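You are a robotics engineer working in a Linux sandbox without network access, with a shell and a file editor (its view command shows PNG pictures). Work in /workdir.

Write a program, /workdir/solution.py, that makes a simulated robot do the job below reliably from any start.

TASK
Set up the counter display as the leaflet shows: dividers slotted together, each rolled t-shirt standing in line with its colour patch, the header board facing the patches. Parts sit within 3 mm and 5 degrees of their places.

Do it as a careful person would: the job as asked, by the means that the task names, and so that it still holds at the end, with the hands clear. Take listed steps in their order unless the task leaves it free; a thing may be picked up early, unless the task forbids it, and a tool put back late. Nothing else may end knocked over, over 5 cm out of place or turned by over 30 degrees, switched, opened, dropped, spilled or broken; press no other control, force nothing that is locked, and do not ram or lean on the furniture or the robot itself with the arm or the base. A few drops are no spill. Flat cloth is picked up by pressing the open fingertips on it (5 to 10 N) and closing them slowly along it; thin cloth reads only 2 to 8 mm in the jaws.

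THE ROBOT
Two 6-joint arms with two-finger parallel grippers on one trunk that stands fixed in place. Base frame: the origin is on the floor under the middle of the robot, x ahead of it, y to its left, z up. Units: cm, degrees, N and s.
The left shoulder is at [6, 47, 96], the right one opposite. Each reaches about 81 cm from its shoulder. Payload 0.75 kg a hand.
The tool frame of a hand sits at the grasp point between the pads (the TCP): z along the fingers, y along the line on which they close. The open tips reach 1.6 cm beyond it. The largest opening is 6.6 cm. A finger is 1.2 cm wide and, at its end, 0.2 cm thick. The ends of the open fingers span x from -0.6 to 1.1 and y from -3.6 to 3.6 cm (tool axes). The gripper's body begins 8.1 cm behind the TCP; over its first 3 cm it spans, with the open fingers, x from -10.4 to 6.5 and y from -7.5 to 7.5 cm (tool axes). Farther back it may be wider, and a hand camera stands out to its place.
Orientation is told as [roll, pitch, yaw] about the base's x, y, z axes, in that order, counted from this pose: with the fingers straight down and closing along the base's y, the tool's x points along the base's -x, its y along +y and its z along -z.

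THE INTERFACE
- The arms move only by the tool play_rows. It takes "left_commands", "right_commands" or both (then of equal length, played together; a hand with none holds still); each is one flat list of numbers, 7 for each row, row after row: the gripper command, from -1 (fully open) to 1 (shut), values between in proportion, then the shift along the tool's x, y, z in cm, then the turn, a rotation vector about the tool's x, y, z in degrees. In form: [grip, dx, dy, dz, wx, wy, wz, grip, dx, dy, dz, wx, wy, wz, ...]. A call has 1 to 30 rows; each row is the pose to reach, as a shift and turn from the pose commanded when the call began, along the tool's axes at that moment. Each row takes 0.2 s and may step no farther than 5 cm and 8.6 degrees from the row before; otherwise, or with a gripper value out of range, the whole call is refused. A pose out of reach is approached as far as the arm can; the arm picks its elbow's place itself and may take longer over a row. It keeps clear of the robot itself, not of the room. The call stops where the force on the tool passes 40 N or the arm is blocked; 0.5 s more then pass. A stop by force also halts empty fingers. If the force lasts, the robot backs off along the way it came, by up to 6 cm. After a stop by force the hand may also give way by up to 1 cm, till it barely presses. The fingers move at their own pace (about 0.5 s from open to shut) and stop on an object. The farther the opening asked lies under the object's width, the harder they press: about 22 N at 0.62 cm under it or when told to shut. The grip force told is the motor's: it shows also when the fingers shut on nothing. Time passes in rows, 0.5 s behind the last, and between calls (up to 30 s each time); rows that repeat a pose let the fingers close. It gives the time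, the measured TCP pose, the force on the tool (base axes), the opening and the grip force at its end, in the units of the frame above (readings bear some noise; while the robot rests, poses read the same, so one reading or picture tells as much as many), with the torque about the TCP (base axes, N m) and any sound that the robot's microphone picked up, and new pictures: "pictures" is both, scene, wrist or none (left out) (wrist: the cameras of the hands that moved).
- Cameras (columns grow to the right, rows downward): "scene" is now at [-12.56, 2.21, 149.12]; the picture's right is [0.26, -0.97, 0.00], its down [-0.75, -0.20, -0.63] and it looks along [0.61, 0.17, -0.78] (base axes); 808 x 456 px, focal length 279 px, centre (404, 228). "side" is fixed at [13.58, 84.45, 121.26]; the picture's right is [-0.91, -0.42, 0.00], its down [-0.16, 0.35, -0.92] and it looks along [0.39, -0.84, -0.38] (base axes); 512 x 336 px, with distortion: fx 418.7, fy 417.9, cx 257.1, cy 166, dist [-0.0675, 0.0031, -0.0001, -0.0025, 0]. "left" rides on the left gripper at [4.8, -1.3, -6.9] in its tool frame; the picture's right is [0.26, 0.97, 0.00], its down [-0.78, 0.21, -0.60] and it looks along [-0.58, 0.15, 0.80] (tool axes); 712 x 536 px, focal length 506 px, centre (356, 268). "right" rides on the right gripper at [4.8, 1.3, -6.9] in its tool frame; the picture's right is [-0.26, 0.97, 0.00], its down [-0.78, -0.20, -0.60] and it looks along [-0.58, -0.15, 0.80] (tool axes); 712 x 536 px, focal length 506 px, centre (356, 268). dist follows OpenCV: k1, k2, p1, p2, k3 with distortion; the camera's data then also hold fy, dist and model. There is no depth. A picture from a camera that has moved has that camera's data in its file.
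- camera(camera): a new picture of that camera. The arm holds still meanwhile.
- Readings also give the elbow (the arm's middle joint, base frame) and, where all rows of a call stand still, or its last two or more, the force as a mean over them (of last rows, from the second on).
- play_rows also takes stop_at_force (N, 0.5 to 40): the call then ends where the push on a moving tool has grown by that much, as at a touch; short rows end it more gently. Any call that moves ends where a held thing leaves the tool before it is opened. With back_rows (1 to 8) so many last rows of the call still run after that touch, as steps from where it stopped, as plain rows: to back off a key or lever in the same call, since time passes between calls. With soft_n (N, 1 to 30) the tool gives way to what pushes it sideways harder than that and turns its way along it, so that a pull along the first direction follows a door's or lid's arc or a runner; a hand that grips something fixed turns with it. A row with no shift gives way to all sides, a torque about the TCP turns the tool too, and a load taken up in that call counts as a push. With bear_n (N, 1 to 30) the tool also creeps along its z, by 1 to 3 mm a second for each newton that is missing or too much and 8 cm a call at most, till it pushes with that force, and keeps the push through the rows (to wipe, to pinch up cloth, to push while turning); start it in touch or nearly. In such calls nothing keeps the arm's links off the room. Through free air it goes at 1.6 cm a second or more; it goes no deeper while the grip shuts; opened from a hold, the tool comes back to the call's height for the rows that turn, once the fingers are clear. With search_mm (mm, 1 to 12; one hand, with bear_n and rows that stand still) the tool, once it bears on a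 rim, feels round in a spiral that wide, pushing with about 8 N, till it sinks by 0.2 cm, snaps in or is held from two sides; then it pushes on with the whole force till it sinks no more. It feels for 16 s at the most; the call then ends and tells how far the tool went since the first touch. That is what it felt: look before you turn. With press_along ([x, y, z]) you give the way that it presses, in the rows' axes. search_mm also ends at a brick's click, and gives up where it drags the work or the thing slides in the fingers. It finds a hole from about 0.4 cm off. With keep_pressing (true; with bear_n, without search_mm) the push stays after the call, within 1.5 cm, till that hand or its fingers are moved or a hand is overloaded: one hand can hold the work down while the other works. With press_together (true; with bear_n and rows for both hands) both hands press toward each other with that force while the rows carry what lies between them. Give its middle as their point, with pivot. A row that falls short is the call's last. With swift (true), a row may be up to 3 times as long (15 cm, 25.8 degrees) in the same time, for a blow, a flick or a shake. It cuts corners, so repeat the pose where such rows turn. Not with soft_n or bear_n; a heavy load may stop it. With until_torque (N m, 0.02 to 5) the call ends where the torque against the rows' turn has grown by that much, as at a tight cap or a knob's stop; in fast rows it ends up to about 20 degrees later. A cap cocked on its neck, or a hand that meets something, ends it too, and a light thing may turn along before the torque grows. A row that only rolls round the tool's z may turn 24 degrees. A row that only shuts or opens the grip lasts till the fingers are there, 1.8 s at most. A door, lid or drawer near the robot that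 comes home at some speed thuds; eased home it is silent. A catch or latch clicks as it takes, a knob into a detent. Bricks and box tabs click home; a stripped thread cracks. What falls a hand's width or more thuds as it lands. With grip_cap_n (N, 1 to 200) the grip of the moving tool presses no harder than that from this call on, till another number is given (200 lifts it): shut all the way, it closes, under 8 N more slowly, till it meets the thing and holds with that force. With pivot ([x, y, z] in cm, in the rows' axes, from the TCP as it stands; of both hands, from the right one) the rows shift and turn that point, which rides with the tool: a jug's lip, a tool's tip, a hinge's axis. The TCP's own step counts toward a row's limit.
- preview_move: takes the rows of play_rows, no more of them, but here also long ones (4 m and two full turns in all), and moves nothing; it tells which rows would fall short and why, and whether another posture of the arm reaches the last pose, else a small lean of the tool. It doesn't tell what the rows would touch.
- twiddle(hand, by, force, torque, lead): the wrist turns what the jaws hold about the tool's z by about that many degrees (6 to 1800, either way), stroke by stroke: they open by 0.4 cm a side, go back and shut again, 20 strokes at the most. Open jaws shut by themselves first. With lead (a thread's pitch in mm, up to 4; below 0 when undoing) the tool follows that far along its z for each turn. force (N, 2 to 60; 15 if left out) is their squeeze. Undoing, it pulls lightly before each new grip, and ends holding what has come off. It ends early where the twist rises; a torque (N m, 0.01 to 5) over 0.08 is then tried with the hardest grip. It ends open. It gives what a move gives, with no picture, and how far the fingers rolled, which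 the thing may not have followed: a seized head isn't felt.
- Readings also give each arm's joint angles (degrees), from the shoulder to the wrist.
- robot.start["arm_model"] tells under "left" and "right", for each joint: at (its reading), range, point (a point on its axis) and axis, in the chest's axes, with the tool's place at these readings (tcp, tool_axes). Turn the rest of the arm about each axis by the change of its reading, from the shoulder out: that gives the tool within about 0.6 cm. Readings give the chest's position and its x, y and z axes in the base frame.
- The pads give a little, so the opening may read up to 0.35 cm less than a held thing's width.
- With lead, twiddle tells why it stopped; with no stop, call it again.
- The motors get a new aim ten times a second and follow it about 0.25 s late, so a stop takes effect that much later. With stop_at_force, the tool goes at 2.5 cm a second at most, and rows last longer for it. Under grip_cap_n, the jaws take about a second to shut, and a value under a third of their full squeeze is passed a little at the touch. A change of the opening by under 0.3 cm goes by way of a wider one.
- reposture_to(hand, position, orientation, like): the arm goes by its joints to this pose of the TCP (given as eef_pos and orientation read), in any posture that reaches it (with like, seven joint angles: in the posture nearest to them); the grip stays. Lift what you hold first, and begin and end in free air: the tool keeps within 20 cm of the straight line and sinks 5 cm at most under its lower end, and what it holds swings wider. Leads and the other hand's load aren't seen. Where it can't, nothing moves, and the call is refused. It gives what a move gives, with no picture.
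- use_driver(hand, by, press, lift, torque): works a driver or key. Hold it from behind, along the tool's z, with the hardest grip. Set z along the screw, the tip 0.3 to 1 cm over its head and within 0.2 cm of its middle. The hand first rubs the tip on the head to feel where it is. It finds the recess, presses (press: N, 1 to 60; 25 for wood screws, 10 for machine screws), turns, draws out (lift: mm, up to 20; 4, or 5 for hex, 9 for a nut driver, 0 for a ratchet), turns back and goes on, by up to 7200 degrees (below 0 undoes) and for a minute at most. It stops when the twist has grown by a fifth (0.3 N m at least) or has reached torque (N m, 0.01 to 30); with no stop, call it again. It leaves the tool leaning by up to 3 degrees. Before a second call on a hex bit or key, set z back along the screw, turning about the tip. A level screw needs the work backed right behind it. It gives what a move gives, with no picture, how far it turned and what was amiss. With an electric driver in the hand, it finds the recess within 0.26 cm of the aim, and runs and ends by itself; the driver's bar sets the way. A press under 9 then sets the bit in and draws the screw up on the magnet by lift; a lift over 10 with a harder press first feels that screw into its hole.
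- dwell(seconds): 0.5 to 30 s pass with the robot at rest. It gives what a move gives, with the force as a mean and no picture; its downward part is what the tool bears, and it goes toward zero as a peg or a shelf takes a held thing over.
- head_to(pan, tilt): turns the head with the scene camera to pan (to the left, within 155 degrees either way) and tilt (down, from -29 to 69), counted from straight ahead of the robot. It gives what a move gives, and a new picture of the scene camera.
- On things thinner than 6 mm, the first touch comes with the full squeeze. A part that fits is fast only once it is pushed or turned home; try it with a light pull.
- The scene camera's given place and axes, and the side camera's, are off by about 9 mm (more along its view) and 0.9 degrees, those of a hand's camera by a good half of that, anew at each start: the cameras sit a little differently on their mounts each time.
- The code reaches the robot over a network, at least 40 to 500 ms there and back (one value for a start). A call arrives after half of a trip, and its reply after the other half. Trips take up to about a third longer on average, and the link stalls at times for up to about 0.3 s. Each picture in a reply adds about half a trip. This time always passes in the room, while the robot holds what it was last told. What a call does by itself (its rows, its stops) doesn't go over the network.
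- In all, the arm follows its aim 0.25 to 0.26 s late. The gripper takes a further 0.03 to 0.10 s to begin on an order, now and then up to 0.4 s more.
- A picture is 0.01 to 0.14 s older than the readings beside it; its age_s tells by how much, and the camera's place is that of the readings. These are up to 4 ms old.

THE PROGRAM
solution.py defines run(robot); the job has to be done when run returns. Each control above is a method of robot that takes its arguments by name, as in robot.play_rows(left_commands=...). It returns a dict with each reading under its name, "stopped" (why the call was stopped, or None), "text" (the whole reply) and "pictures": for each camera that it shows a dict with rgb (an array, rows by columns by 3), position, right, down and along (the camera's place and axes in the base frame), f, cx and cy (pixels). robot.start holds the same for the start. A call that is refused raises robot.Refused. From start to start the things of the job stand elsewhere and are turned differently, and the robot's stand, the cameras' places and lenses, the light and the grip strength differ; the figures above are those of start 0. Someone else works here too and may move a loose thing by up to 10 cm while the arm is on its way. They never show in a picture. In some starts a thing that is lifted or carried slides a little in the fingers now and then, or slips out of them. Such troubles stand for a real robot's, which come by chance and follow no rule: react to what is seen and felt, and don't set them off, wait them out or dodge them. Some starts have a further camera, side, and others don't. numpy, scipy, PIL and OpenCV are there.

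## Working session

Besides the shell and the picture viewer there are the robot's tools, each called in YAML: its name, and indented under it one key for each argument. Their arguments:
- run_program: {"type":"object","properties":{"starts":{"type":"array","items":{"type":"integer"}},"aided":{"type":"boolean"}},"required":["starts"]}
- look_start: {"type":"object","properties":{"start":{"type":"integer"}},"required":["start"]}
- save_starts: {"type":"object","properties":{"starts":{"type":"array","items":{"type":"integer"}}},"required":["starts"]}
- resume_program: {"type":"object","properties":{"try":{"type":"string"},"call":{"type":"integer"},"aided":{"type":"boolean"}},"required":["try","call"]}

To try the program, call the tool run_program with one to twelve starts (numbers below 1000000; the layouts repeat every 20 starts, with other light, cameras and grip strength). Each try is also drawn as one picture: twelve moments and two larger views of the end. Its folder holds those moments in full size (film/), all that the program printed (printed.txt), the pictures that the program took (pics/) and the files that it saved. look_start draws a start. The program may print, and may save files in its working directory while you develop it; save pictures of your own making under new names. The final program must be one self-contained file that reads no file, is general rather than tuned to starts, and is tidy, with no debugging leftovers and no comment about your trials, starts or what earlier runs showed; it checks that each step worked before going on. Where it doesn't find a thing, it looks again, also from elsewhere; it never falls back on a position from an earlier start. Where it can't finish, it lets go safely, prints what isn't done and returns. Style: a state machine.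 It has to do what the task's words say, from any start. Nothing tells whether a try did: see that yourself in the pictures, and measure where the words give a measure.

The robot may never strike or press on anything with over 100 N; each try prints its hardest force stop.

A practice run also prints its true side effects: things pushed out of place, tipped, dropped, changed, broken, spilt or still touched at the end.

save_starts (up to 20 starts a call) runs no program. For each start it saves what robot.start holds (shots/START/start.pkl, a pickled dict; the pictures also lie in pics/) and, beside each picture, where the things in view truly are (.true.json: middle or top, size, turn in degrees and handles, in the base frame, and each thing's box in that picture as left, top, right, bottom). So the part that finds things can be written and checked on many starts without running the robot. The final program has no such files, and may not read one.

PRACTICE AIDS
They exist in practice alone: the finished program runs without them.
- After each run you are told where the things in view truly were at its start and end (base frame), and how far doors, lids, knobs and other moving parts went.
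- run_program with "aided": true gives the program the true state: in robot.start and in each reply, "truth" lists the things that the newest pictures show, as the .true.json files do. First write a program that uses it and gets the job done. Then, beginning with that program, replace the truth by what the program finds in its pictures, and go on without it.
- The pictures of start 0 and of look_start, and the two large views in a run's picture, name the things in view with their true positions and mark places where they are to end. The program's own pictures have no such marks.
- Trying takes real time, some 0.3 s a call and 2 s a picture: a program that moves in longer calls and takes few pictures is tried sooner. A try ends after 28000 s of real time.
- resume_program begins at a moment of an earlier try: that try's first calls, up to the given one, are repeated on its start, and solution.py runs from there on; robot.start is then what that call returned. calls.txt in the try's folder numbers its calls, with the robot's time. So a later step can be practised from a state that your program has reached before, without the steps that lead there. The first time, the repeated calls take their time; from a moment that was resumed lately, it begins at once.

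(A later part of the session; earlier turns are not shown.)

```bash
cd /workdir; cat src/g_job.py
```

```text
# ---------------------------------------------------------------- the job

# Viewpoints: how far beyond the tray and to the arm's own side of it the hand looks, swing, tilt, roll, distance.
REST_VIEW, DISTANT_VIEW = (0, 0, 0, 25, 0, 43), (0, 0, 0, 25, 0, 58)
TRAY_VIEWS = [REST_VIEW, (0, 0, -28, 2, 0, 30), (0, 0, 25, 18, 10, 30),
              (0, 10, -45, 20, -10, 36), (0, 13, 15, -5, 0, 40)]
SUPPLY_VIEWS = [(-4, 28, -40, 5, 0, 38), (-6, 28, 5, -8, 0, 42), (-4, 28, 35, 12, 0, 38)]
FURTHER_VIEWS = [(-14, 20, 0, -5, 0, 40), (-14, 4, -20, 5, 0, 40), (-6, 40, 20, 0, 0, 42), (6, 26, 0, 10, 0, 42)]

PATIENCE = 5  # setbacks at one place before the job is given up
NUDGED = spread([0.08, 0.08, 0], [0, 0, 0.25])
# The way down into the tray: height of the part's foot over its place, pace and sway.
ROLL_STAGES = [(ENTRY - 1.2, 0.4, 0), (-0.1, 0.6, 0)]
BOARD_STAGES = [(ENTRY - 0.9, 0.075, 0.17), (ENTRY - 2.4, 0.15, 0.12), (1.5, 0.18, 0.12), (-0.05, 0.18, 0.12)]


class Job:
    """Each state is a method that does one step, checks it, and returns the next state.

    find_tray -> survey -> choose -> reach -> grasp -> carry -> align -> insert -> seat -> release -> choose ...
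    After each of the leaflet's steps comes inspect, and at the end finish -> report.
    A step that fails leads to recover, search or put_back.
    """

    def __init__(self, robot):
        self.robot = robot
        self.arms = [Arm(name, robot.start) for name in ('left', 'right')]
        self.drivers = {arm: Driver(robot, arm, self.arms) for arm in self.arms}
        self.world, self.tray = World(self.arms), Thing('tray', np.eye(4))
        self.world.add(self.tray, spread(2, [0, 0, 1.5]))
        self.first_belief = self.world.belief.snapshot()
        self.steps = leaflet()
        self.places = sum(self.steps, [])
        self.planner = Planner(self.world, self.tray)
        self.scout = Scout(self.world, self.planner, self.places)
        self.place = self.places[0]
        self.move = self.arm = self.driver = self.part = None

    def run(self, state=None):
        state = state or self.find_tray
        while state:
            try:
                state = state()
            except (Stopped, self.robot.Refused) as why:
                hopeless = state == self.finish or self.place.setbacks > PATIENCE + 2
                state = self.setback(why, self.report if hopeless else self.recover)

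    # ---- helpers

    def setback(self, why, state):
        print('%s: %s' % (self.place, why))
        trace('SETBACK', self.place, why)
        self.place.setbacks += 1
        return state

    def exhausted(self):
        return self.place.setbacks > PATIENCE

    def other(self, arm):
        return next(a for a in self.arms if a is not arm)

    def load(self, arm):
        return next((t for t in self.world.things if t.holder is arm), None)

    def holds(self):
        """Whether the jaws are as far apart as the part is thick."""
        width = thickness(self.part.kind)
        return -0.2 - width / 15 < self.arm.width - width < 0.3

    def fits(self, part, place, tolerance=None):
        """Whether a part is in a place.  A margin is kept, which shrinks with each setback."""
        if (part.kind, part.column) != (place.kind, place.column):
            return False
        distance, angle = misfit(part, self.tray.T @ place.T)
        return max(distance / 0.3, angle / 5) < (tolerance or 0.75 + 0.1 * place.setbacks)

    def empty(self, places, tolerance=None):
        return [place for place in places if not any(self.fits(t, place, tolerance) for t in self.world.things)]

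    def target(self):
        return self.tray.T @ self.aim if self.into_tray else self.aim

    def over_target(self, height):
        return raised(self.target(), height) @ inv(self.part.T)

    def lag(self, height):
        """By how much the higher end of the held part stands above this height over its target."""
        miss = gap(self.part.pose(), raised(self.target(), height))
        return miss[2] + norm(miss[3:5]) * self.part.shape.length / 2

    def way(self, arm, goal):
        self.drivers[arm].anchor()
        return self.planner.way(arm, goal, max(arm.width, self.drivers[arm].opening), self.load(arm))

    def travel(self, arm, goal, *onward, picture=False):
        """Brings a hand to a goal.  The other arm draws back if it is near the way there, or the poses onward."""
        way, other = self.way(arm, goal), self.other(arm)
        if self.planner.crowds(arm, [*way, *onward], other, 5):
            self.stand_by(other, DISTANT_VIEW)
            if self.planner.crowds(arm, [*way, *onward], other, 2):
                raise Stopped('the other arm is in the way')
        return self.drivers[arm].move(*way, picture=picture)

    def viewpoint(self, arm, ahead, aside, *view):
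        return self.planner.viewpoint(arm, self.tray.T[:3, 3] + [ahead, arm.side * aside, 6], *view)

    def look_from(self, arm, view):
        return self.travel(arm, self.viewpoint(arm, *view), picture=True)

    def rest(self, arm):
        """Takes an arm out of the way, to where its camera overlooks the tray."""
        goal = self.viewpoint(arm, *REST_VIEW)
        if way_length(arm.tool(), goal) > 3:
            self.travel(arm, goal)
        if self.drivers[arm].opening < OPEN and not self.load(arm):
            self.drivers[arm].grip(OPEN)

    def stand_by(self, arm, view):
        """Takes the idle arm to a view of the tray, if the working one leaves room for that."""
        goal = self.viewpoint(arm, *view)
        if way_length(arm.tool(), goal) > 3:
            way = self.way(arm, goal)
            if not self.planner.crowds(arm, way, self.other(arm), 2.5):
                self.drivers[arm].move(*way)

    def tour(self, viewpoints):
        """Looks with each free hand, follows the tray, and forgets the parts that aren't where they were."""
        world, views = self.world, []
        for arm in self.arms:
            self.rest(arm)
        for arm in [a for a in self.arms if not self.load(a)]:
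            for viewpoint in viewpoints:
                views.append(self.look_from(arm, viewpoint))
                world.belief.widen(self.tray, NUDGED)
                if not shows(world.absorb(views[-1], world.things), self.tray) and viewpoint in TRAY_VIEWS:
                    if self.scout.locate_tray(views[-1:], [self.planner.floor()], spread([0.5, 0.5, 0], [0, 0, 2])):
                        world.belief.reset(self.tray, 6 * NUDGED)
                        world.absorb(views[-1], [self.tray])
            self.rest(arm)
        for part in [t for t in world.things if not t.holder and any(t.kind == step[0].kind for step in self.steps)]:
            share, count = world.support(views, part)
            trace('check', part.kind, part.pose()[:3, 3], share, count)
            if share < (0.45 if part.tray else 0.68) and count > 100:
                world.things.remove(part)
        return views

    def watch(self, *slides):
        """The free hand looks for the held part, allowing for larger and larger slides in the fingers.

        Returns whether both the part and the tray are seen."""
        world, part = self.world, self.part
        view, before = self.drivers[self.other(self.arm)].look(), world.belief.snapshot()
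        about_pads = adjoint(inv(part.T) @ pose(PADS))
        for slide in slides:
            doubt = about_pads @ spread([0.2 * slide, 0.02, 0.2 * slide], [0.3, 2 * slide, 0.3]) @ about_pads.T
            if part.kind == 't-shirt':
                doubt[5] = doubt[:, 5] = 0
            world.belief.widen(part, doubt)
            world.belief.widen(self.tray, NUDGED)
            seen = world.absorb(view, [self.tray, part])
            if shows(seen, self.tray) and shows(seen, part):
                return True
            world.belief.restore(before)
            if seen.get(part, (0, 0))[1] < 60:
                break
        return False

    def let_go(self):
        """Opens the fingers a little and draws them back.  Returns the hand's view from there."""
        part, driver = self.part, self.driver
        part.put(part.pose(), tray=self.tray if self.planner.over_tray(part.pose()) else None)
        self.world.belief.reset(part, spread(0.15, [1, 1, 0 if part.kind == 't-shirt' else 1]))
        driver.grip(release_width(part.kind))
        driver.move(self.planner.withdrawn(self.arm, self.arm.tool(), 3.5), pace=0.8)
        driver.opening = approach_width(part.kind)
        return driver.move(self.planner.withdrawn(self.arm, self.arm.tool(), 5.5), picture=True)

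    # ---- states: finding the things

    def find_tray(self):
        """Finds the tray roughly with the head's camera."""
        if self.exhausted():
            return self.report
        self.world.belief.restore(self.first_belief)
        del self.world.things[1:]
        for pan in (0, 25, -25):
            view = View(self.robot.head_to(pan=pan, tilt=50)['pictures']['scene'], None, self.arms)
            if self.scout.locate_tray([view], (70, 76, 82), spread([2, 0.8, 2.5], [0, 0, 2])):
                return self.survey
        for arm in self.arms:
            self.drivers[arm].move(pose(5 * arm.side * Y) @ arm.tool())
        return self.setback('the tray is not in sight', self.find_tray)

    def survey(self):
        """Calibrates each arm on the tray and finds the parts."""
        world, views, supply = self.world, [], []
        for arm in self.arms:
            self.rest(arm)
        for arm in self.arms:
            views += [self.look_from(arm, viewpoint) for viewpoint in TRAY_VIEWS]
            if world.calibrate(views[-len(TRAY_VIEWS):], self.tray) < 0.6:
                self.rest(arm)
                return self.setback('the %s hand does not make out the tray' % arm.name, self.find_tray)
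            for viewpoint in SUPPLY_VIEWS:
                views.append(self.look_from(arm, viewpoint))
                world.absorb(views[-1], [self.tray], enough=0.68)
            supply += views[-len(SUPPLY_VIEWS):]
            self.rest(arm)
        self.scout.learn_colours(views)
        self.scout.detect(supply, upsets=False)
        world.belief.reset(self.tray, spread(0, 0))
        for arm in self.arms:
            arm.doubt(world.belief, 2.0)
        world.refine(views)
        self.planner.mark_ground()
        return self.search if self.scout.missing() else self.choose

    def search(self):
        """Looks the whole counter over for what is missing or has been moved."""
        if not self.exhausted():
            self.scout.detect(self.tour(TRAY_VIEWS[:3] + SUPPLY_VIEWS + FURTHER_VIEWS), upsets=True)
        return self.carry if self.part and self.part.holder else self.choose

    # ---- states: moving one part

    def choose(self):
        """Picks the next place, and the part, arm and grip for it.  What sits wrongly in the tray comes first."""
        if self.exhausted():
            return self.finish
        step = self.steps[0]
        empty = self.empty(step)
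        if not empty:
            return self.inspect
        loose = [t for t in self.world.things if t.kind == step[0].kind and not any(self.fits(t, p) for p in step)]
        for part in [t for t in loose if t.tray][:1]:
            self.place = min((p for p in empty if p.column == part.column), key=lambda p: norm(gap(p.T, part.T)[:3]))
            self.setback('it is %.2f cm and %.1f degrees off' % misfit(part, self.tray.T @ self.place.T), None)
            loose, empty = [part], [self.place]
        for place in empty:
            parts = [t for t in loose if t.column == place.column]
            move = self.planner.cheapest([t for t in parts if not lies(t.kind, t.pose())], self.tray.T @ place.aim)
            self.into_tray = move is not None
            if not move and parts and place.kind == 't-shirt':
                move = self.planner.relay(parts)
            if move:
                self.place, self.move, self.part, self.arm = place, move, move.part, move.arm
                self.driver = self.drivers[move.arm]
                self.aim = inv(self.tray.T) @ move.target if self.into_tray else move.target
                self.grip = inv(self.part.pose()) @ move.source @ move.grip
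                return self.reach
        self.place = empty[0]
        return self.setback('no part is found that can be brought there', self.search)

    def reach(self):
        """Brings the hand near the part, and checks that the part and those around it are still there."""
        part = self.part
        self.rest(self.other(self.arm))
        self.driver.opening = self.move.width
        goal = part.pose() @ self.grip
        lifted = raised(goal, self.planner.clear_lift(part, part.pose()))
        view = self.travel(self.arm, self.planner.withdrawn(self.arm, goal, 8), goal, lifted, picture=True)
        self.world.belief.widen(part, 0.2 * standing(part.kind))
        seen = self.world.absorb(view, [part])
        if not shows(seen, part) or any(share < 0.25 and count > 60 for t, (share, count) in seen.items() if not t.tray):
            return self.setback('a part is not where it was', self.search)
        return self.grasp

    def grasp(self):
        """Pinches the part and lifts it clear of its neighbours."""
        part, driver = self.part, self.driver
        goal = part.pose() @ self.grip
        self.move.source = goal @ inv(self.move.grip)
        lift = self.planner.clear_lift(part, self.move.source)
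        driver.move(goal, pace=1.2)
        if not driver.settle(goal, 0.22 if part.kind == 't-shirt' else 0.15):
            return self.setback('the hand does not get to the part', self.recover)
        driver.grip(0)
        if not self.holds():
            return self.setback('the fingers have missed the part', self.recover)
        part.put(self.move.source, holder=self.arm)
        part.T = pose(-Y * apply(part.T, inv(part.T)[:3, 3] * Z)[1]) @ part.T
        self.world.belief.reset(part, spread(0.05, [0.6, 0.6, 0 if part.kind == 't-shirt' else 0.6]))
        driver.move(raised(goal, lift), pace=1.2)
        return self.carry

    def carry(self):
        if not self.holds():
            return self.setback('the part has slipped out', self.recover)
        if self.exhausted():
            return self.put_back
        if not self.planner.allows(self.arm, self.part, self.target()):
            return self.setback('this grip no longer suits the place', self.put_back)
        self.hover = self.planner.clear_lift(self.part, self.target())
        self.travel(self.arm, self.over_target(self.hover), self.over_target(0))
        return self.align

    def align(self):
        """Measures how the part sits in the fingers, and brings it just over its opening."""
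        if not self.holds():
            return self.carry
        self.stand_by(self.other(self.arm), REST_VIEW)
        if not self.watch(2, 6, 12) and self.into_tray:
            return self.setback('the part is not seen over the tray', self.search)
        self.world.absorb(self.driver.look(), [self.tray, self.part])
        if not self.planner.allows(self.arm, self.part, self.target()):
            return self.carry
        goal = self.over_target(ENTRY * self.into_tray + 0.6)
        self.driver.move(goal, pace=0.8)
        if self.into_tray and not self.driver.settle(goal, 0.18 if self.part.kind == 't-shirt' else 0.1):
            self.driver.move(self.over_target(self.hover), pace=0.8)
            return self.setback('the part does not get over its place', self.carry)
        return self.insert

    def insert(self):
        """Lowers the part in stages, and backs out if it catches."""
        stages = ROLL_STAGES if self.part.kind == 't-shirt' else BOARD_STAGES
        for height, pace, sway in stages if self.into_tray else [(-0.1, 0.3, 0)]:
            self.driver.move(self.over_target(height), pace=pace, sway=sway)
            if not self.holds():
                return self.carry
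            seen = self.watch(1, 5)
            lag = self.lag(height)
            trace('down', height, seen, 'lag', lag, 'part', _dg(gap(self.part.pose(), raised(self.target(), height))), 'tray', self.tray.T[:3, 3], bearing(self.tray.T[:3, 0]), 'w', self.arm.width)
            if lag > 0.7:
                self.driver.move(self.over_target(height + lag), self.over_target(self.hover), pace=0.3, sway=0.12)
                return self.setback('the part catches on its way in', self.carry)
        return self.seat if self.into_tray else self.release

    def seat(self):
        """Pushes a board home, or sets a roll down anew till it is in the middle of its cell."""
        shift = np.zeros(3)
        for tolerance in (0.12, 0.13, 0.15, 0.18):
            miss = gap(self.part.pose(), self.target())[:3] * [1, 1, 0]
            trace('seat', miss, self.lag(0))
            if self.part.kind == 't-shirt' and norm(miss) > tolerance:
                shift -= 0.4 * miss
                self.driver.move(*[pose(shift) @ self.over_target(height) for height in (1.2, -0.1)], pace=0.5)
            elif self.part.kind != 't-shirt' and self.lag(0) > 0.1 + tolerance:
                self.driver.move(self.over_target(-0.3), pace=0.05, sway=0.1)
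                self.watch(1)
        return self.release

    def release(self):
        """Lets go, and measures with both hands' cameras where the part has ended up."""
        world, part = self.world, self.part
        views = [self.let_go(), self.drivers[self.other(self.arm)].look()]
        world.belief.widen(self.tray, NUDGED)
        seen = [shows(world.absorb(view, [self.tray, part]), part) for view in views[::-1]]
        trace('placed', part.kind, seen, misfit(part, self.target()), _dg(gap(part.pose(), self.target())))
        return self.choose if any(seen) else self.setback('the part is not seen where it was set down', self.search)

    def inspect(self):
        """Measures the parts of one of the leaflet's steps again, since each may have nudged the others."""
        step = self.steps[0]
        for part in self.world.things:
            if part.kind == step[0].kind:
                self.world.belief.widen(part, spread(0.08, [0.4, 0.4, 0 if part.kind == 't-shirt' else 0.4]))
        self.tour(TRAY_VIEWS[:3])
        trace('inspected', [min(misfit(t, self.tray.T @ p.T) for t in self.world.things) for p in step])
        if not self.empty(step):
            self.steps.pop(0)
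        return self.choose if self.steps else self.finish

    # ---- states: when something has gone wrong, and the end

    def recover(self):
        """Gets the hand clear after a stop or a miss, and goes on with the part if it still has it."""
        if self.planner.ground is None:
            return self.find_tray
        part, arm = self.part, self.arm
        if part and part.holder and self.holds():
            self.driver.move(raised(arm.tool(), self.planner.clear_lift(part, part.pose())), pace=0.5)
            return self.carry
        if part and part.holder:
            self.lose(part)
        if part and arm.tool()[2, 3] < self.planner.floor() + 20:
            self.driver.grip(self.move.width)
            self.driver.move(self.planner.withdrawn(arm, arm.tool(), 8), pace=1.0)
        return self.search

    def lose(self, part):
        """A board dropped on its way into the tray is looked for along that way; anything else, all over."""
        if part.kind != 't-shirt' and norm(gap(part.pose(), self.target())[:2]) < 1.5:
            part.put(self.target(), tray=self.tray)
            self.world.belief.reset(part, spread([0.1, 0.2, 1.5], [3, 1, 0.5]))
        else:
            part.put(part.pose())
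            self.world.things.remove(part)

    def put_back(self):
        """Sets the held part down where it came from."""
        part, source = self.part, self.move.source
        over = raised(source, self.planner.clear_lift(part, source)) @ inv(part.T)
        self.travel(self.arm, over)
        self.driver.settle(over, 0.1)
        self.driver.move(source @ inv(part.T), pace=0.2, sway=0.1)
        self.let_go()
        return self.choose

    def finish(self):
        for arm in self.arms:
            self.rest(arm)
        return self.report

    def report(self):
        for place in self.empty(self.places, tolerance=1):
            print('Not done:', place)
        return None


def run(robot):
    Job(robot).run()
```

```bash
cd /workdir; cat src/d_motion.py src/e_plan.py
```

```text
# ---------------------------------------------------------------- moving the arms

ROWS, ROW_LENGTH = 30, 3.8
SAG = np.radians([[0, 0, 0, 0], [-0.0098, 0, -0.0207, 0.0203], [0, -0.0133, -0.0038, -0.0459],
                  [0, 0, -0.0682, -0.0256], [0, 0, -0.0457, -0.0273], [0, 0, 0, 0]])
FRICTION = np.radians([0.294, 0, 0.385, 0.109, 0.082, 0.33])
FRICTION_PER_LEVER = np.radians([0, 0.015, 0, 0, 0, 0])


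class Stopped(Exception):
    """The robot ended a move early."""


def between(A, B, share):
    """A tool pose on the way from A to B; the wrist goes straight and so stays in reach."""
    start, end = A @ pose(WRIST), B @ pose(WRIST)
    d = share * gap(end, start)
    return pose(start[:3, 3] + d[:3], rotate(d[3:]) @ start[:3, :3]) @ pose(-WRIST)


def way_length(A, B):
    """In cm, with a turn counted by how far it swings the hand."""
    d = gap(B, A)
    return max(norm(d[:3]), 33 * norm(d[3:]))


def along(poses, spacing):
    """Closely spaced poses on the way through these, from the first one on."""
    dense = poses[:1]
    for A, B in zip(poses, poses[1:]):
        count = int(way_length(A, B) / spacing) + 1
        dense += [between(A, B, (i + 1) / count) for i in range(count)]
    return dense


class Driver:
    """Moves one arm to true poses, leading its soft joints by their sag and friction."""

    def __init__(self, robot, arm, arms):
        self.robot, self.arm, self.arms = robot, arm, arms
        self.command, self.anchored, self.opening = arm.chain(arm.q)[0], False, OPEN
        self.heading, self.bias = np.zeros(6), np.zeros((2, 6))

    def follow(self, command, reply):
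        """Takes in the robot's reply to a command, and raises Stopped if that was cut short."""
        for arm in self.arms:
            arm.read(reply)
        self.command = command
        if reply['stopped'] or 'out of reach' in reply['text']:
            self.command, self.anchored = self.arm.chain(self.arm.q)[0], False
            raise Stopped(reply['stopped'] or 'the arm has fallen short')

    def lead(self, q, heading):
        """The pose to command so that the joints stop at q when moving in the given directions."""
        tool, axes, points = self.arm.chain(q)
        hand = apply(tool, -12 * Z)
        levers = np.array([np.cross(Z, axes) @ p for p in (points[2], points[4], hand)]).T
        levers -= (np.cross(Z, axes) * points).sum(1)[:, None]
        levers = np.c_[-levers, np.cross(Z, axes) @ tool[:3, 0]]
        friction = FRICTION + FRICTION_PER_LEVER * np.abs(levers[:, 2])
        bias = (self.bias * [1 + heading, 1 - heading]).mean(0)
        return self.arm.chain(q + (SAG * levers).sum(1) + friction * heading + bias)[0]

    def anchor(self):
        """Rows count from the last command, which is known only roughly at first and after a stop.

        This makes it exact by commanding an absolute pose where the tool is.  It needs free air."""
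        if self.anchored:
            return
        arm = self.arm
        T = self.lead(arm.q, np.zeros(6))
        orientation = Rotation.from_matrix(T[:3, :3] @ FINGERS_DOWN).as_euler('xyz', degrees=True)
        with suppress(self.robot.Refused):
            self.follow(T, self.robot.reposture_to(
                hand=arm.name, position=T[:3, 3].tolist(), orientation=orientation.tolist(),
                like=np.insert(np.degrees(arm.q), 2, 0).tolist()))
            self.anchored = True

    def play(self, commands, picture=False):
        poses = along([self.command] + commands, ROW_LENGTH)[1:]
        while len(poses) > ROWS:
            self.send(poses[:ROWS])
            poses = poses[ROWS:]
        return self.send(poses, picture)

    def send(self, commands, picture=False):
        rows = []
        for T in commands:
            d = gap(inv(self.command) @ T, np.eye(4))
            rows += [1 - 2 * self.opening / OPEN, *d[:3], *np.degrees(d[3:])]
        options = {self.arm.name + '_commands': [float(v) for v in rows], 'pictures': 'wrist' if picture else 'none'}
        reply = self.robot.play_rows(**options)
        self.follow(commands[-1], reply)
        return View(reply['pictures'][self.arm.name], self.arm, self.arms) if picture else None

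    def look(self):
        return self.play([self.command], picture=True)

    def grip(self, opening):
        self.opening = float(np.clip(opening, 0, OPEN))
        self.play([self.command] * 3)

    def move(self, *goals, pace=2.3, sway=0.0, picture=False):
        """Goes through the goals, easing in and out of each.

        pace is in cm a row; sway is how far the fingers swing from side to side on the way."""
        arm, commands = self.arm, []
        at, q, self.heading = arm.tool(), arm.q, np.zeros(6)
        for goal in goals:
            stages = int(way_length(at, goal) / pace / 23) + 1
            for end in [between(at, goal, (i + 1) / stages) for i in range(stages)]:
                leg, count = [], int(way_length(at, end) / pace) + 3
                for t in np.arange(1, count + 1) / count:
                    T = between(at, end, t if sway else t * t * (3 - 2 * t))
                    phase = 2 * np.pi * t * round(count / 6)
                    swing = rotate(sway / norm(WRIST) * np.array([np.sin(phase), 0.4 * np.sin(2 * phase), 0]))
                    ahead = arm.angles(T @ pose(WRIST, swing) @ pose(-WRIST), q)
                    self.heading, q = np.clip(self.heading + (ahead - q) / np.radians(0.04), -1, 1), ahead
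                    leg.append(self.lead(q, self.heading))
                if len(commands) + len(leg) > 26:
                    self.play(commands)
                    commands = []
                commands, at = commands + leg, end
        return self.play(commands + commands[-1:] * 3 + [self.lead(q, np.zeros(6))], picture)

    def settle(self, goal, tolerance):
        """After a move through free air: learns from what is left of the way, and takes it out.

        Returns whether the tool has come near enough to go on."""
        arm = self.arm
        for attempt in range(5):
            if attempt:
                self.move(goal)
            left = arm.angles(goal, arm.q) - arm.q
            self.bias += 0.45 * left * np.clip([self.heading, -self.heading], 0, 1)
            self.bias = np.clip(self.bias, -0.015, 0.015)
            miss = gap(goal, arm.tool())
            trace('  settle', _dg(miss), np.degrees(left), self.heading)
            off = max(norm(miss[:2]), abs(miss[2]) / 2, 12 * norm(miss[3:]))
            if off < tolerance * (1 + attempt // 3 / 2):
                break
        return off < tolerance + 0.2


# ---------------------------------------------------------------- planning

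HOVER, HEADROOM = 1.5, 2.2


class Place:
    """Where a part belongs, in the tray's frame.  lead_in is how far ahead of that the middle of its opening lies."""

    def __init__(self, kind, x, y, yaw=0, column=None, lead_in=0.0):
        self.kind, self.column = kind, column
        self.T = pose([x, y, TRAY_FLOOR]) @ turn(Z, yaw)
        self.aim = pose(lead_in * X) @ self.T
        self.setbacks = 0

    def __str__(self):
        return '%s at (%.1f, %.1f) in the tray' % (self.kind, *self.T[:2, 3])


def leaflet():
    """The leaflet's steps, each as a list of places."""
    return [[Place('long divider', GRID_X + s * PITCH / 2, 0) for s in (1, -1)],
            [Place('short divider', GRID_X, s * PITCH, 90) for s in (1, 0, -1)],
            [Place('t-shirt', GRID_X + s * PITCH, y, column=c) for c, y in enumerate(COLUMNS) for s in (1, 0, -1)],
            [Place('header board', HEADER_X, 0, lead_in=-0.12)]]


def alike_turns(kind):
    """The turns about its upright axis after which a part fits its place as before."""
    return {'t-shirt': range(0, 360, 10), 'header board': [0]}.get(kind, [0, 180])


def misfit(part, target):
    """How far (cm) and by how many degrees a part is from a pose."""
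    T, middle = part.pose(), part.shape.height / 2 * Z
    if part.kind == 't-shirt':
        angle = np.arccos(min(abs(T[:3, 2] @ target[:3, 2]), 1))
    else:
        angle = min(norm(gap(T, target @ turn(Z, a))[3:]) for a in alike_turns(part.kind))
    return norm(apply(T, middle) - apply(target, middle)), np.degrees(angle)


def thickness(kind):
    return 2 * ROLL_RADIUS if kind == 't-shirt' else BOARD


def approach_width(kind):
    return OPEN if kind == 't-shirt' else 2.6


def release_width(kind):
    return thickness(kind) + 0.8


def lies(kind, T):
    return kind == 't-shirt' and T[2, 2] < 0.8


@lru_cache(maxsize=None)
def grips(kind, lying):
    """Ways to pinch a part near its top, cheapest first: cost and tool pose in the part's frame.

    Deep ones cost less, since they still hold after a slide.  A lying roll is pinched aslant."""
    shape, ways = SHAPES[kind], []
    if lying:
        for side, tilt in product((1, -1), range(50, 76, 5)):
            ways.append((tilt / 45, pose((shape.height - 1.9) * Z) @ leaning(0, side * tilt)))
    elif kind == 't-shirt':
        for tilt, depth in product(range(0, 41, 4), (2.7, 2.3, 1.9)):
            ways.append(((tilt / 20) ** 2 + 2.7 - depth, pose((shape.height - depth) * Z) @ leaning(0, tilt)))
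    else:
        alongs = np.arange(-1, shape.length / 2 - 1.5, 0.5)
        for side, tilt, along, depth in product((1, -1), range(0, 66, 5), alongs, (2.6, 2.1, 1.6, 1.1)):
            if kind != 'long divider' or abs(along - PITCH * round(along / PITCH)) > 0.9:
                grip = pose([0, side * along, shape.height - depth]) @ leaning(-90 * side, tilt)
                ways.append((tilt / 20 + (along / 3) ** 2 / 2 + 3 * (2.6 - depth) ** 2, grip))
    return sorted(((cost, grip @ pose(-PADS)) for cost, grip in ways), key=lambda way: way[0])


def bounds(shape, T):
    corners = apply(T, shape.corners)
    return corners.min(0), corners.max(0)


def separation(a, A, b, B):
    """About how far shape a at A is from shape b at B; negative if they overlap."""
    M = inv(B) @ A
    return min(b.distance(apply(M, a.skin)).min(), a.distance(apply(inv(M), b.skin)).min())


class Move:
    """One arm takes a part at source with a grip and brings it to target."""

    def __init__(self, cost, arm, part, grip, source, target, width):
        self.cost, self.arm, self.part = cost, arm, part
        self.grip, self.source, self.target, self.width = grip, source, target, width


class Planner:
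    """Chooses grips and ways that are in reach and clear of the things in the world."""

    def __init__(self, world, tray):
        self.world, self.tray, self.ground = world, tray, None

    def floor(self):
        return self.tray.T[2, 3]

    def mark_ground(self):
        """Notes the ground that the things cover: the only part of the counter that is known to be free of others."""
        corners = np.vstack([apply(thing.pose(), thing.shape.corners) for thing in self.world.things])
        self.ground = ConvexHull(corners[:, :2]).equations

    def on_ground(self, point, margin):
        return (self.ground @ [*point[:2], 1]).max() < margin

    def over_tray(self, T):
        return (np.abs(apply(inv(self.tray.T), T[:3, 3])[:2]) < (TRAY_X, TRAY_Y)).all()

    def resting(self, skip=None):
        things = [t for t in self.world.things if t is not skip and not t.holder]
        return [(t.shape, t.pose(), *bounds(t.shape, t.pose())) for t in things]

    def room(self, movers, obstacles, plenty=2.0):
        """The least distance, up to plenty, from the moving shapes to obstacles and counter."""
        for shape, T in movers:
            low, high = bounds(shape, T)
            plenty = min(plenty, low[2] - self.floor())
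            for other, at, other_low, other_high in obstacles:
                if max((low - other_high).max(), (other_low - high).max()) < plenty:
                    plenty = min(plenty, separation(shape, T, other, at))
        return plenty

    def room_for(self, part):
        """How far a part is from the other things."""
        T = raised(part.pose(), 0.5)
        return min(separation(part.shape, T, shape, at) for shape, at, _, _ in self.resting(part))

    def hand(self, arm, tool, width):
        return [(finger_shape(round(width, 1)), tool), (arm.body, tool)]

    def clear_lift(self, part, T):
        """How far a part at T has to rise to be above everything next to it."""
        low, high = bounds(part.shape, T)
        tops = [top[2] for _, _, foot, top in self.resting(part)
                if max((low - top)[:2].max(), (foot - high)[:2].max()) < 2.0]
        return max(tops + [self.floor() + 1.2]) + HOVER - low[2]

    def stance(self, arm, poses, grip, width, lift, obstacles):
        """The cost of the best of these alike poses for holding a part with a grip, and that pose."""
        rated, best = [], (np.inf, None)
        for T in poses:
            tool = T @ grip
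            swing = wrap(bearing(np.cross(tool[:3, 1], Z)) - bearing(tool[:3, 3] - arm.shoulder))
            if tool[2, 2] < 0 and abs(swing) < 100 and max(arm.stretch(tool), arm.stretch(raised(tool, lift))) < REACH:
                rated.append(((swing / 70) ** 2, T))
        for cost, T in sorted(rated, key=lambda entry: entry[0]):
            tool = T @ grip
            if cost < best[0]:
                cost += max(arm.strain(tool), arm.strain(raised(tool, lift)))
            if cost < best[0]:
                hands = self.hand(arm, tool, width) + self.hand(arm, tool @ pose(-3 * Z), width)
                room = self.room(hands, obstacles, 1.0)
                cost += ((1 - room) / 0.4) ** 2 if room > 0.1 else np.inf
            if cost < best[0]:
                best = cost, T
        return best

    def best_move(self, arm, part, source, target, width):
        """The cheapest way for an arm to bring a part from source to target, or None.  The hand comes that far open."""
        obstacles, best, lying = self.resting(part), None, lies(part.kind, source)
        turns = [turn(Z, angle) for angle in alike_turns(part.kind)]
        sources = [source, source @ pose(ROLL_HEIGHT * Z) @ turn(X, 180)] if lying else [source]
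        ends = [([target @ t for t in turns], release_width(part.kind), self.clear_lift(part, target)),
                ([T @ t for T in sources for t in turns], width, self.clear_lift(part, source))]
        for cost, grip in grips(part.kind, lying):
            chosen = []
            for poses, opening, lift in ends:
                if cost < (best.cost if best else np.inf):
                    extra, T = self.stance(arm, poses, grip, opening, lift, obstacles)
                    cost += extra
                    chosen.append(T)
            if cost < (best.cost if best else np.inf) and separation(arm.body, grip, part.shape, np.eye(4)) > 0.3:
                best = Move(cost, arm, part, grip, chosen[1], chosen[0], width)
        return best

    def cheapest(self, parts, target):
        """The best move of any of these parts.  A board that leans out of reach is righted by the closing fingers."""
        as_found = [(part, part.pose(), approach_width(part.kind)) for part in parts]
        righted = [(part, pose(T[:3, 3]) @ turn(Z, bearing(T[:3, 1]) - 90), OPEN) for part, T, _ in as_found
                   if part.kind == 'header board' and norm(T[:2, 2]) * part.shape.height < 2.8]
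        for choices in (as_found, righted):
            moves = [self.best_move(arm, part, source, target, width)
                     for part, source, width in choices for arm in self.world.arms]
            if any(moves):
                return min(filter(None, moves), key=lambda move: move.cost)
        return None

    def allows(self, arm, part, target):
        """Whether an arm can set down at target the part that it holds, as it now sits in the fingers."""
        tool = target @ inv(part.T)
        hand = self.hand(arm, tool, release_width(part.kind))
        return arm.strain(tool) < np.inf and self.room(hand, self.resting(), 1.0) > -0.2

    def relay(self, rolls):
        """A move that stands a roll up on a free spot, or brings it to one that is nearer to both shoulders."""
        def remoteness(T):
            return max(norm(T[:2, 3] - arm.shoulder[:2]) for arm in self.world.arms)
        spots = [pose([x, y, self.floor()]) for x, y in product(np.arange(*COUNTER_X, 0.5), np.arange(-20, 20))
                 if self.on_ground([x, y], 0.5)]
        obstacles, tried = self.resting(), []
        for T in sorted(spots, key=remoteness):
            if len(tried) < 3 and all(norm(T[:2, 3] - spot) > 7 for spot in tried):
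                if self.room([(SHAPES['t-shirt'], raised(T, 2.0))], obstacles) >= 1.9:
                    tried.append(T[:2, 3])
                    move = self.cheapest([roll for roll in rolls if lies(roll.kind, roll.pose())
                                          or remoteness(roll.pose()) > remoteness(T) + 2], T)
                    if move:
                        return move
        return None

    def within_reach(self, arm, T, origin=None):
        """T, drawn towards the shoulder till it is in easy reach, or no farther out than the pose it is reached from."""
        reach = max(REACH - 1, 0 if origin is None else arm.stretch(origin) + 0.01)
        inward = (arm.shoulder - apply(T, WRIST)) * [1, 1, 0]
        poses = (pose(inward * share) @ T for share in np.arange(0, 0.7, 0.002))
        return next((near for near in poses if arm.stretch(near) < reach), T)

    def withdrawn(self, arm, T, distance):
        """A tool pose drawn back along the fingers."""
        return self.within_reach(arm, T @ pose(-distance * Z), T)

    def way(self, arm, goal, width, load=None):
        """Tool poses that lead up, across and down to a goal, over whatever stands between.

        Wide turns go by way of the joints' middle angles, so that the joints keep within their ranges."""
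        start, obstacles = arm.tool(), self.resting()
        for height in max(start[2, 3], goal[2, 3]) + np.arange(0, 15):
            up, down = (arm.angles(self.within_reach(arm, raised(T, height - T[2, 3]), T), q).clip(*USED.T)
                        for T, q in ((start, arm.q), (goal, arm.zero)))
            across = [arm.tool(q) for q in np.linspace(up, down, int(np.abs(down - up).max() / np.radians(110)) + 2)]
            movers = (self.hand(arm, T, width) + ([(load.shape, T @ load.T)] if load else []) for T in along(across, 1.5))
            if all(self.room(shapes, obstacles, HEADROOM) >= HEADROOM for shapes in movers):
                break
        return [T for T in across if min(way_length(T, start), way_length(T, goal)) > 0.3] + [goal]

    def crowds(self, arm, way, other, margin):
        """Whether a way takes an arm within a margin of the other one, and nearer to it than it is."""
        hull = other.hull(other.tool())
        gaps = [min(separation(*a, *b) for a in arm.hull(T) for b in hull) for T in along([arm.tool(), *way], 4)]
        return min(gaps) < min(margin, gaps[0] - 0.3)

    def viewpoint(self, arm, point, swing, tilt, roll, distance):
        """A tool pose, well above the things, whose camera has a point in the clear part of its picture."""
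        R = leaning(bearing(point - arm.shoulder) + arm.side * swing, tilt, roll)
        sight = np.array([-0.47, 0.13 * arm.side, 0.87])
        T = pose(point) @ R @ pose(-arm.mount.T[:3, 3] - distance * sight)
        return self.within_reach(arm, raised(T, max(0, self.floor() + 22 - T[2, 3])))
```

```bash
cd /workdir; cat src/f_scout.py src/z_debug.py; cat tmp/droptest2.py
```

```text
# ---------------------------------------------------------------- finding things

def standing(kind):
    """How well the pose of a part is known when it has just been found standing."""
    return spread([0.3, 0.3, 0.05], [0.3, 0.3, 0] if kind == 't-shirt' else [0.5, 0.5, 1])


def fallen(kind):
    """How far a part that has fallen may be from a guess at its pose."""
    return spread(0.4, [4, 4, 0]) if kind == 't-shirt' else spread(0.5, [3, 5, 2.5])


def hue(tint):
    return np.degrees(np.arctan2(tint[..., 1], tint[..., 0]))


class Scout:
    """Finds the tray and the parts in pictures, and matches the rolls to the tray's patches."""

    def __init__(self, world, planner, places):
        self.world, self.planner, self.tray, self.places = world, planner, planner.tray, places
        self.white, self.patch_hues = {}, None

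    def missing(self):
        """How many parts of each kind and column have not been found."""
        wanted, found = (Counter((item.kind, item.column) for item in items) for items in (self.places, self.world.things))
        return wanted - found

    def tint(self, views, points, skip=None):
        """The median colour of these points in the views, against each camera's white."""
        tints = np.vstack([view.tints(points[self.world.shown(view, points, skip)]) - self.white.get(view.arm, 0)
                           for view in views])
        return np.median(tints, axis=0) if len(tints) else np.zeros(2)

    def learn_colours(self, views):
        """Reads the label on the tray's front: the white between the patches, then the patches."""
        def label(ys, half_width):
            grid = product(ys, np.linspace(-half_width, half_width, 3), (-0.4, 0, 0.4))
            return apply(self.tray.T, [(-TRAY_X - 0.05, y + dy, np.mean(PATCH_Z) + dz) for y, dy, dz in grid])
        self.white = {}
        for arm in self.world.arms:
            self.white[arm] = self.tint([v for v in views if v.arm is arm], label(PITCH * np.arange(-1, 2), 0.3))
        self.patch_hues = np.array([hue(self.tint(views, label([y], 1.3))) for y in COLUMNS])

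    def column_of(self, views, roll):
        """The column whose patch has the colour of this roll's top, or its ends if it lies; None if there is none."""
        ends = (1, ROLL_HEIGHT - 1) if lies(roll.kind, roll.pose()) else [ROLL_HEIGHT]
        points = np.vstack([roll.shape.ring[::4] * radius + z * Z for radius in (0.7, 1.4) for z in ends])
        tint = self.tint(views, apply(roll.pose(), points), roll)
        misses = np.abs(wrap(self.patch_hues - hue(tint)))
        return int(misses.argmin()) if norm(tint) > 0.08 and misses.min() < 35 else None

    def coloured_spots(self, views, column):
        """The spots, on the counter or on top of the tray, that look most like the inside of a column's roll."""
        heights = self.planner.floor() + ROLL_RADIUS + np.array([0, TRAY_HEIGHT])
        spots = np.array(list(product(np.arange(*COUNTER_X, 1.5), np.arange(*COUNTER_Y, 1.5), heights)))
        votes = np.zeros(len(spots))
        for view in views:
            shown = self.world.shown(view, spots)
            tints = view.tints(spots[shown]) - self.white[view.arm]
            votes[shown] += norm(tints) * np.exp(-(wrap(hue(tints) - self.patch_hues[column]) / 25) ** 2) - 0.15
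        return spots[np.argsort(-votes)[:14]]

    def standing_guesses(self, views, kind):
        floor = self.planner.floor()
        if kind != 't-shirt':
            return self.world.straight_guesses(views, kind, floor, [np.eye(4)], on_counter)
        spots = product(np.arange(*COUNTER_X, 4), np.arange(*COUNTER_Y, 4))
        return self.world.round_guesses(views, [pose([x, y, floor]) for x, y in spots])

    def fallen_guesses(self, views, kind):
        """Boards that sit high or lean in the rack; rolls that lie, or stand in or on the tray."""
        floor, height = self.planner.floor(), SHAPES[kind].height
        if kind != 't-shirt':
            attitudes = [pose([-height * np.sin(np.radians(lean)), 0, z]) @ turn(Y, lean)
                         for z, lean in product((0, 1.2), range(-36, 37, 12))]
            return self.world.straight_guesses(views, kind, floor, attitudes, partial(self.planner.on_ground, margin=2.5))
        spots = [spot for k, column in self.missing() if k == kind for spot in self.coloured_spots(views, column)]
        poses = [pose(spot) @ turn(Z, yaw) @ turn(Y, 90) @ pose(-height / 2 * Z)
                 for spot, yaw in product(spots, range(0, 180, 15))]
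        poses += [raised(self.tray.T @ place.T, z) for place in self.places if place.kind == kind for z in (0, ENTRY)]
        return self.world.round_guesses(views, poses)

    def candidates(self, views, kind, upset):
        """The likeliest parts of a kind that are where nothing else is known to be, with their scores."""
        world, tried = self.world, []
        count = sum(n for (k, _), n in self.missing().items() if k == kind)
        for part in (self.fallen_guesses if upset else self.standing_guesses)(views, kind):
            if len(tried) > 6 + 2 * count:
                return
            if all(norm(part.T[:2, 3] - spot) > 0.7 for spot in tried) and self.planner.room_for(part) > -0.1:
                tried.append(part.T[:2, 3])
                if upset:
                    world.settle(views, part, fallen(kind))
                yield world.settle(views, part, standing(kind)), part

    def detect(self, views, upsets):
        """Adds the missing parts that these views show, standing or also upset; each one found tells what it hides."""
        world, known = self.world, 0
        while len(world.things) > known:
            known = len(world.things)
            searches = product(sorted({kind for kind, _ in self.missing()}), sorted({False, upsets}))
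            for part in ranked([c for kind, upset in searches for c in self.candidates(views, kind, upset)]):
                if part.kind == 't-shirt':
                    part.column = self.column_of(views, part)
                if (part.kind, part.column) in self.missing() and self.planner.room_for(part) > 0:
                    share, count = world.support(views, part)
                    trace('found', part.kind, part.T[:3, 3], bearing(part.T[:3, 0]), part.T[:3, 2], share, count, part.column)
                    if share > 0.65 and count > 60:
                        part.put(part.T, tray=self.tray if self.planner.over_tray(part.T) else None)
                        world.add(part, standing(part.kind))

    def locate_tray(self, views, floors, doubt):
        """Puts the tray, with what it holds, where these views show it.  Returns whether they do."""
        world, things = self.world, self.world.things
        world.things = [t for t in things if t is not self.tray and not t.tray]
        walls = [pose(side * TRAY_X * X) for side in (-1, 1)]
        trays = [tray for floor in floors
                 for tray in world.straight_guesses(views, 'tray', floor, walls, on_counter)[:6 // len(floors)]]
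        trays = ranked([(world.settle(views, tray, doubt), tray) for tray in trays])
        trays = [tray for tray in trays if world.support(views, tray)[0] > 0.65]
        world.things = things
        if trays:
            self.tray.T = trays[0].T
        return bool(trays)


# ---- development only
import pickle as _pk, time as _tm, os as _os, traceback as _tb
_LOG = []
_OUT = []
_DIR = '.'
STOP_AFTER = None
def _fmt(a):
    if isinstance(a, (float, np.floating)): return '%.2f' % a
    if isinstance(a, (np.ndarray, list, tuple)): return '[' + ' '.join(_fmt(x) for x in a) + ']'
    return str(a)
def trace(*a):
    _OUT.append('%3d ' % len(_LOG) + ' '.join(_fmt(x) for x in a))
def _dg(d): return np.r_[d[:3], np.degrees(d[3:])]
def _name(t): return t.kind[:2] + ('' if t.column is None else str(t.column)) + ('*' if t.holder else '')
def draw(world, view, things=None, s=1, hands=False):
    im = cv2.resize(view.rgb[:, :, ::-1].copy(), None, fx=s, fy=s, interpolation=cv2.INTER_CUBIC)
    def dot(p, c): cv2.circle(im, tuple(np.round(((p + .5) * s - .5) * 16).astype(int)), 14, c, -1, cv2.LINE_AA, 4)
    for t in things or world.things:
        u, n, _ = view.slopes(*world.outline(view, t)); d = view.edge_distance(u, n)
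        for p, k in zip(u, d): dot(p, (0, 255, 0) if k < 1.5 else (0, 0, 255))
    if hands:
        for a in world.arms:
            for sh in [finger_shape(view.widths[a])] + [a.body] * (a is not view.arm):
                l = apply(inv(view.camera()) @ a.tool(view.q[a]), sh.skin)
                for p in view.pixels(l[l[:, 2] > 1]):
                    if np.abs(p).max() < 2000: dot(p, (255, 255, 0))
    return cv2.rotate(im, cv2.ROTATE_180) if view.arm else im
_stand_by = Job.stand_by
def _sb(self, arm, view):
    n = len(_LOG); _stand_by(self, arm, view)
    if len(_LOG) > n or way_length(arm.tool(), self.viewpoint(arm, *view)) > 3: trace('STAND BY', arm.name, view[-1], 'moved' if len(_LOG) > n else 'BLOCKED')
Job.stand_by = _sb
_absorb = World.absorb
_vinit = View.__init__
def _vi(self, *a): _vinit(self, *a); self.call = len(_LOG)
View.__init__ = _vi
def _abs(self, view, first=(), **k):
    t0 = _tm.process_time(); c0 = view.camera(); p0 = [t.T for t in first]
    seen = _absorb(self, view, first, **k)
    trace(' look', view.call, view.arm.name[0], 'cam %.2f' % norm(gap(view.camera(), c0)[:3]), ' '.join('%s:%.2f/%d' % (_name(t), *seen[t]) for t in seen if (t in first and len(first) < 4) or seen[t][0] < .62 or t.kind == 'tray'),
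          *[_dg(gap(t.T, p)) for t, p in zip(first, p0) if (t.kind != 'tray' and len(first) < 4) or norm(gap(t.T, p)) > 0.05], '%.1fs' % (_tm.process_time() - t0))
    _os.makedirs(_DIR + '/ov', exist_ok=True)
    cv2.imwrite(_DIR + '/ov/%03d.jpg' % view.call, draw(self, view, hands=True), [1, 88])
    return seen
World.absorb = _abs
class _Rec:
    def __init__(s, r): s.r = r; s.start = r.start; s.Refused = r.Refused
    def __getattr__(s, n):
        def f(**k):
            if n == 'play_rows' and _ARMED: rep = _drop(s.r, k)
            else: rep = getattr(s.r, n)(**k)
            _LOG.append((n, k, {**rep, 'pictures': {c: {a: b for a, b in p.items() if a != 'rgb'} for c, p in (rep.get('pictures') or {}).items()}}))
            if rep.get('stopped'): trace('STOPPED', rep['stopped'])
            return rep
        return f
_ARMED = []
DROP = None
def _drop(r, k):
    key = [n for n in k if n.endswith('_commands')][0]; rows = np.reshape(k[key], (-1, 7)); row = min(_ARMED.pop(), len(rows) - 4)
    rows = rows[:row + 3].copy(); rows[row:, 0] = 1 - 2 * (thickness(JOB.part.kind) + 0.35) / OPEN
    trace('DROP at row', row, rows[row, 1:4]); r.play_rows(**{key: rows.ravel().tolist()})
    rep = dict(r.play_rows(**{key: [1, 0, 0, 0, 0, 0, 0] * 3})); rep['stopped'] = 'dropped on purpose'
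    return rep
SAVE_AT = ('choose', 'align', 'search')
RESUME = None
def _save(job, state, path):
    class P(_pk.Pickler):
        def persistent_id(s, o):
            if isinstance(o, _Rec): return ('robot',)
            if isinstance(o, View): return ('none',)
            if isinstance(o, type) and globals().get(o.__name__) is o and o is not Rotation: return ('class', o.__name__)
            for k, v in SHAPES.items():
                if o is v: return ('shape', k)
    with open(path, 'wb') as f: P(f).dump((job, state))
def _load(path, rec):
    class U(_pk.Unpickler):
        def persistent_load(s, p): return rec if p[0] == 'robot' else None if p[0] == 'none' else globals()[p[1]] if p[0] == 'class' else SHAPES[p[1]]
    return U(open(path, 'rb')).load()
def _wrap(name):
    f = getattr(Job, name)
    def g(self, *a, **k):
        if name in SAVE_AT and _DIR == '.':
            _os.makedirs('st', exist_ok=True); _save(self, name, 'st/%03d.pkl' % len(_LOG))
        if name == 'carry' and DROP:
            row = DROP(self)
            if row is not None: _ARMED.append(row)
        nx = f(self, *a, **k)
        if name == 'choose' and getattr(nx, '__name__', '') == 'reach':
            m = self.move; tl = [T @ m.grip for T in (m.source, m.target)]
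            trace('== plan', m.arm.name, _name(m.part), m.source[:3, 3], '->', m.target[:3, 3], 'cost', m.cost, 'tilt %.0f' % np.degrees(np.arccos(-m.grip[2, 2])), 'grip', m.grip[:3, 3], 'yaw', [bearing(np.cross(T[:3, 1], Z)) for T in tl], 'str', [m.arm.stretch(T) for T in tl], 'q', *[' '.join('%.0f' % a for a in np.degrees(m.arm.angles(T, m.arm.zero))[1:5]) + ';' for T in tl])
        elif name not in ('reach', 'align', 'release', 'insert', 'seat', 'grasp'):
            trace(name, '->', getattr(nx, '__name__', None), 't=%.0f' % _LOG[-1][2].get('time_s', 0), *(['w', self.move.arm.width] if self.move else []))
        if STOP_AFTER and STOP_AFTER(self, name): return None
        return nx
    g.__name__ = name
    setattr(Job, name, g)
for _n in STATES: _wrap(_n)
def run(robot):
    global JOB
    rec = _Rec(robot)
    if RESUME:
        job, state = _load(RESUME, rec); JOB = job; _LOG.extend([('old', {}, {'pictures': {}})] * int(RESUME.split('/')[-1][:-4]))
        for k, v in vars(Job(rec) if set(robot.start.get('pictures', ())) >= {'left', 'right'} and 'arm_model' in robot.start else job).items(): vars(job).setdefault(k, v)
    else: job = JOB = Job(rec); state = None
    try: job.run(getattr(job, state)) if state else job.run()
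    except Exception: trace(_tb.format_exc()); print(_tb.format_exc()[-600:])
    for t in job.world.things: trace('end', _name(t), t.pose()[:3, 3], bearing(t.pose()[:3, 0]))
    if _DIR == '.': _pk.dump((robot.start, _LOG), open('log.pkl', 'wb'))
    open(_DIR + '/trace.txt', 'w').write('\n'.join(_OUT) + '\n')
    print('calls', len(_LOG), 'done', sum(any(job.fits(t, p) for t in job.world.things) for p in job.places), 'cpu %.0f' % _tm.process_time())
_rng = np.random.default_rng()
def DROP(job):
    if job.place.setbacks or getattr(job.move, 'tested', 0): return None
    job.move.tested = 1
    kind = job.part.kind
    if _rng.random() > {'t-shirt': 0.17, 'header board': 0.4}.get(kind, 0.15): return None
    return int(_rng.integers(3, 14) if kind == 't-shirt' else _rng.integers(0, 2) if kind == 'header board' else _rng.integers(0, 4))
```

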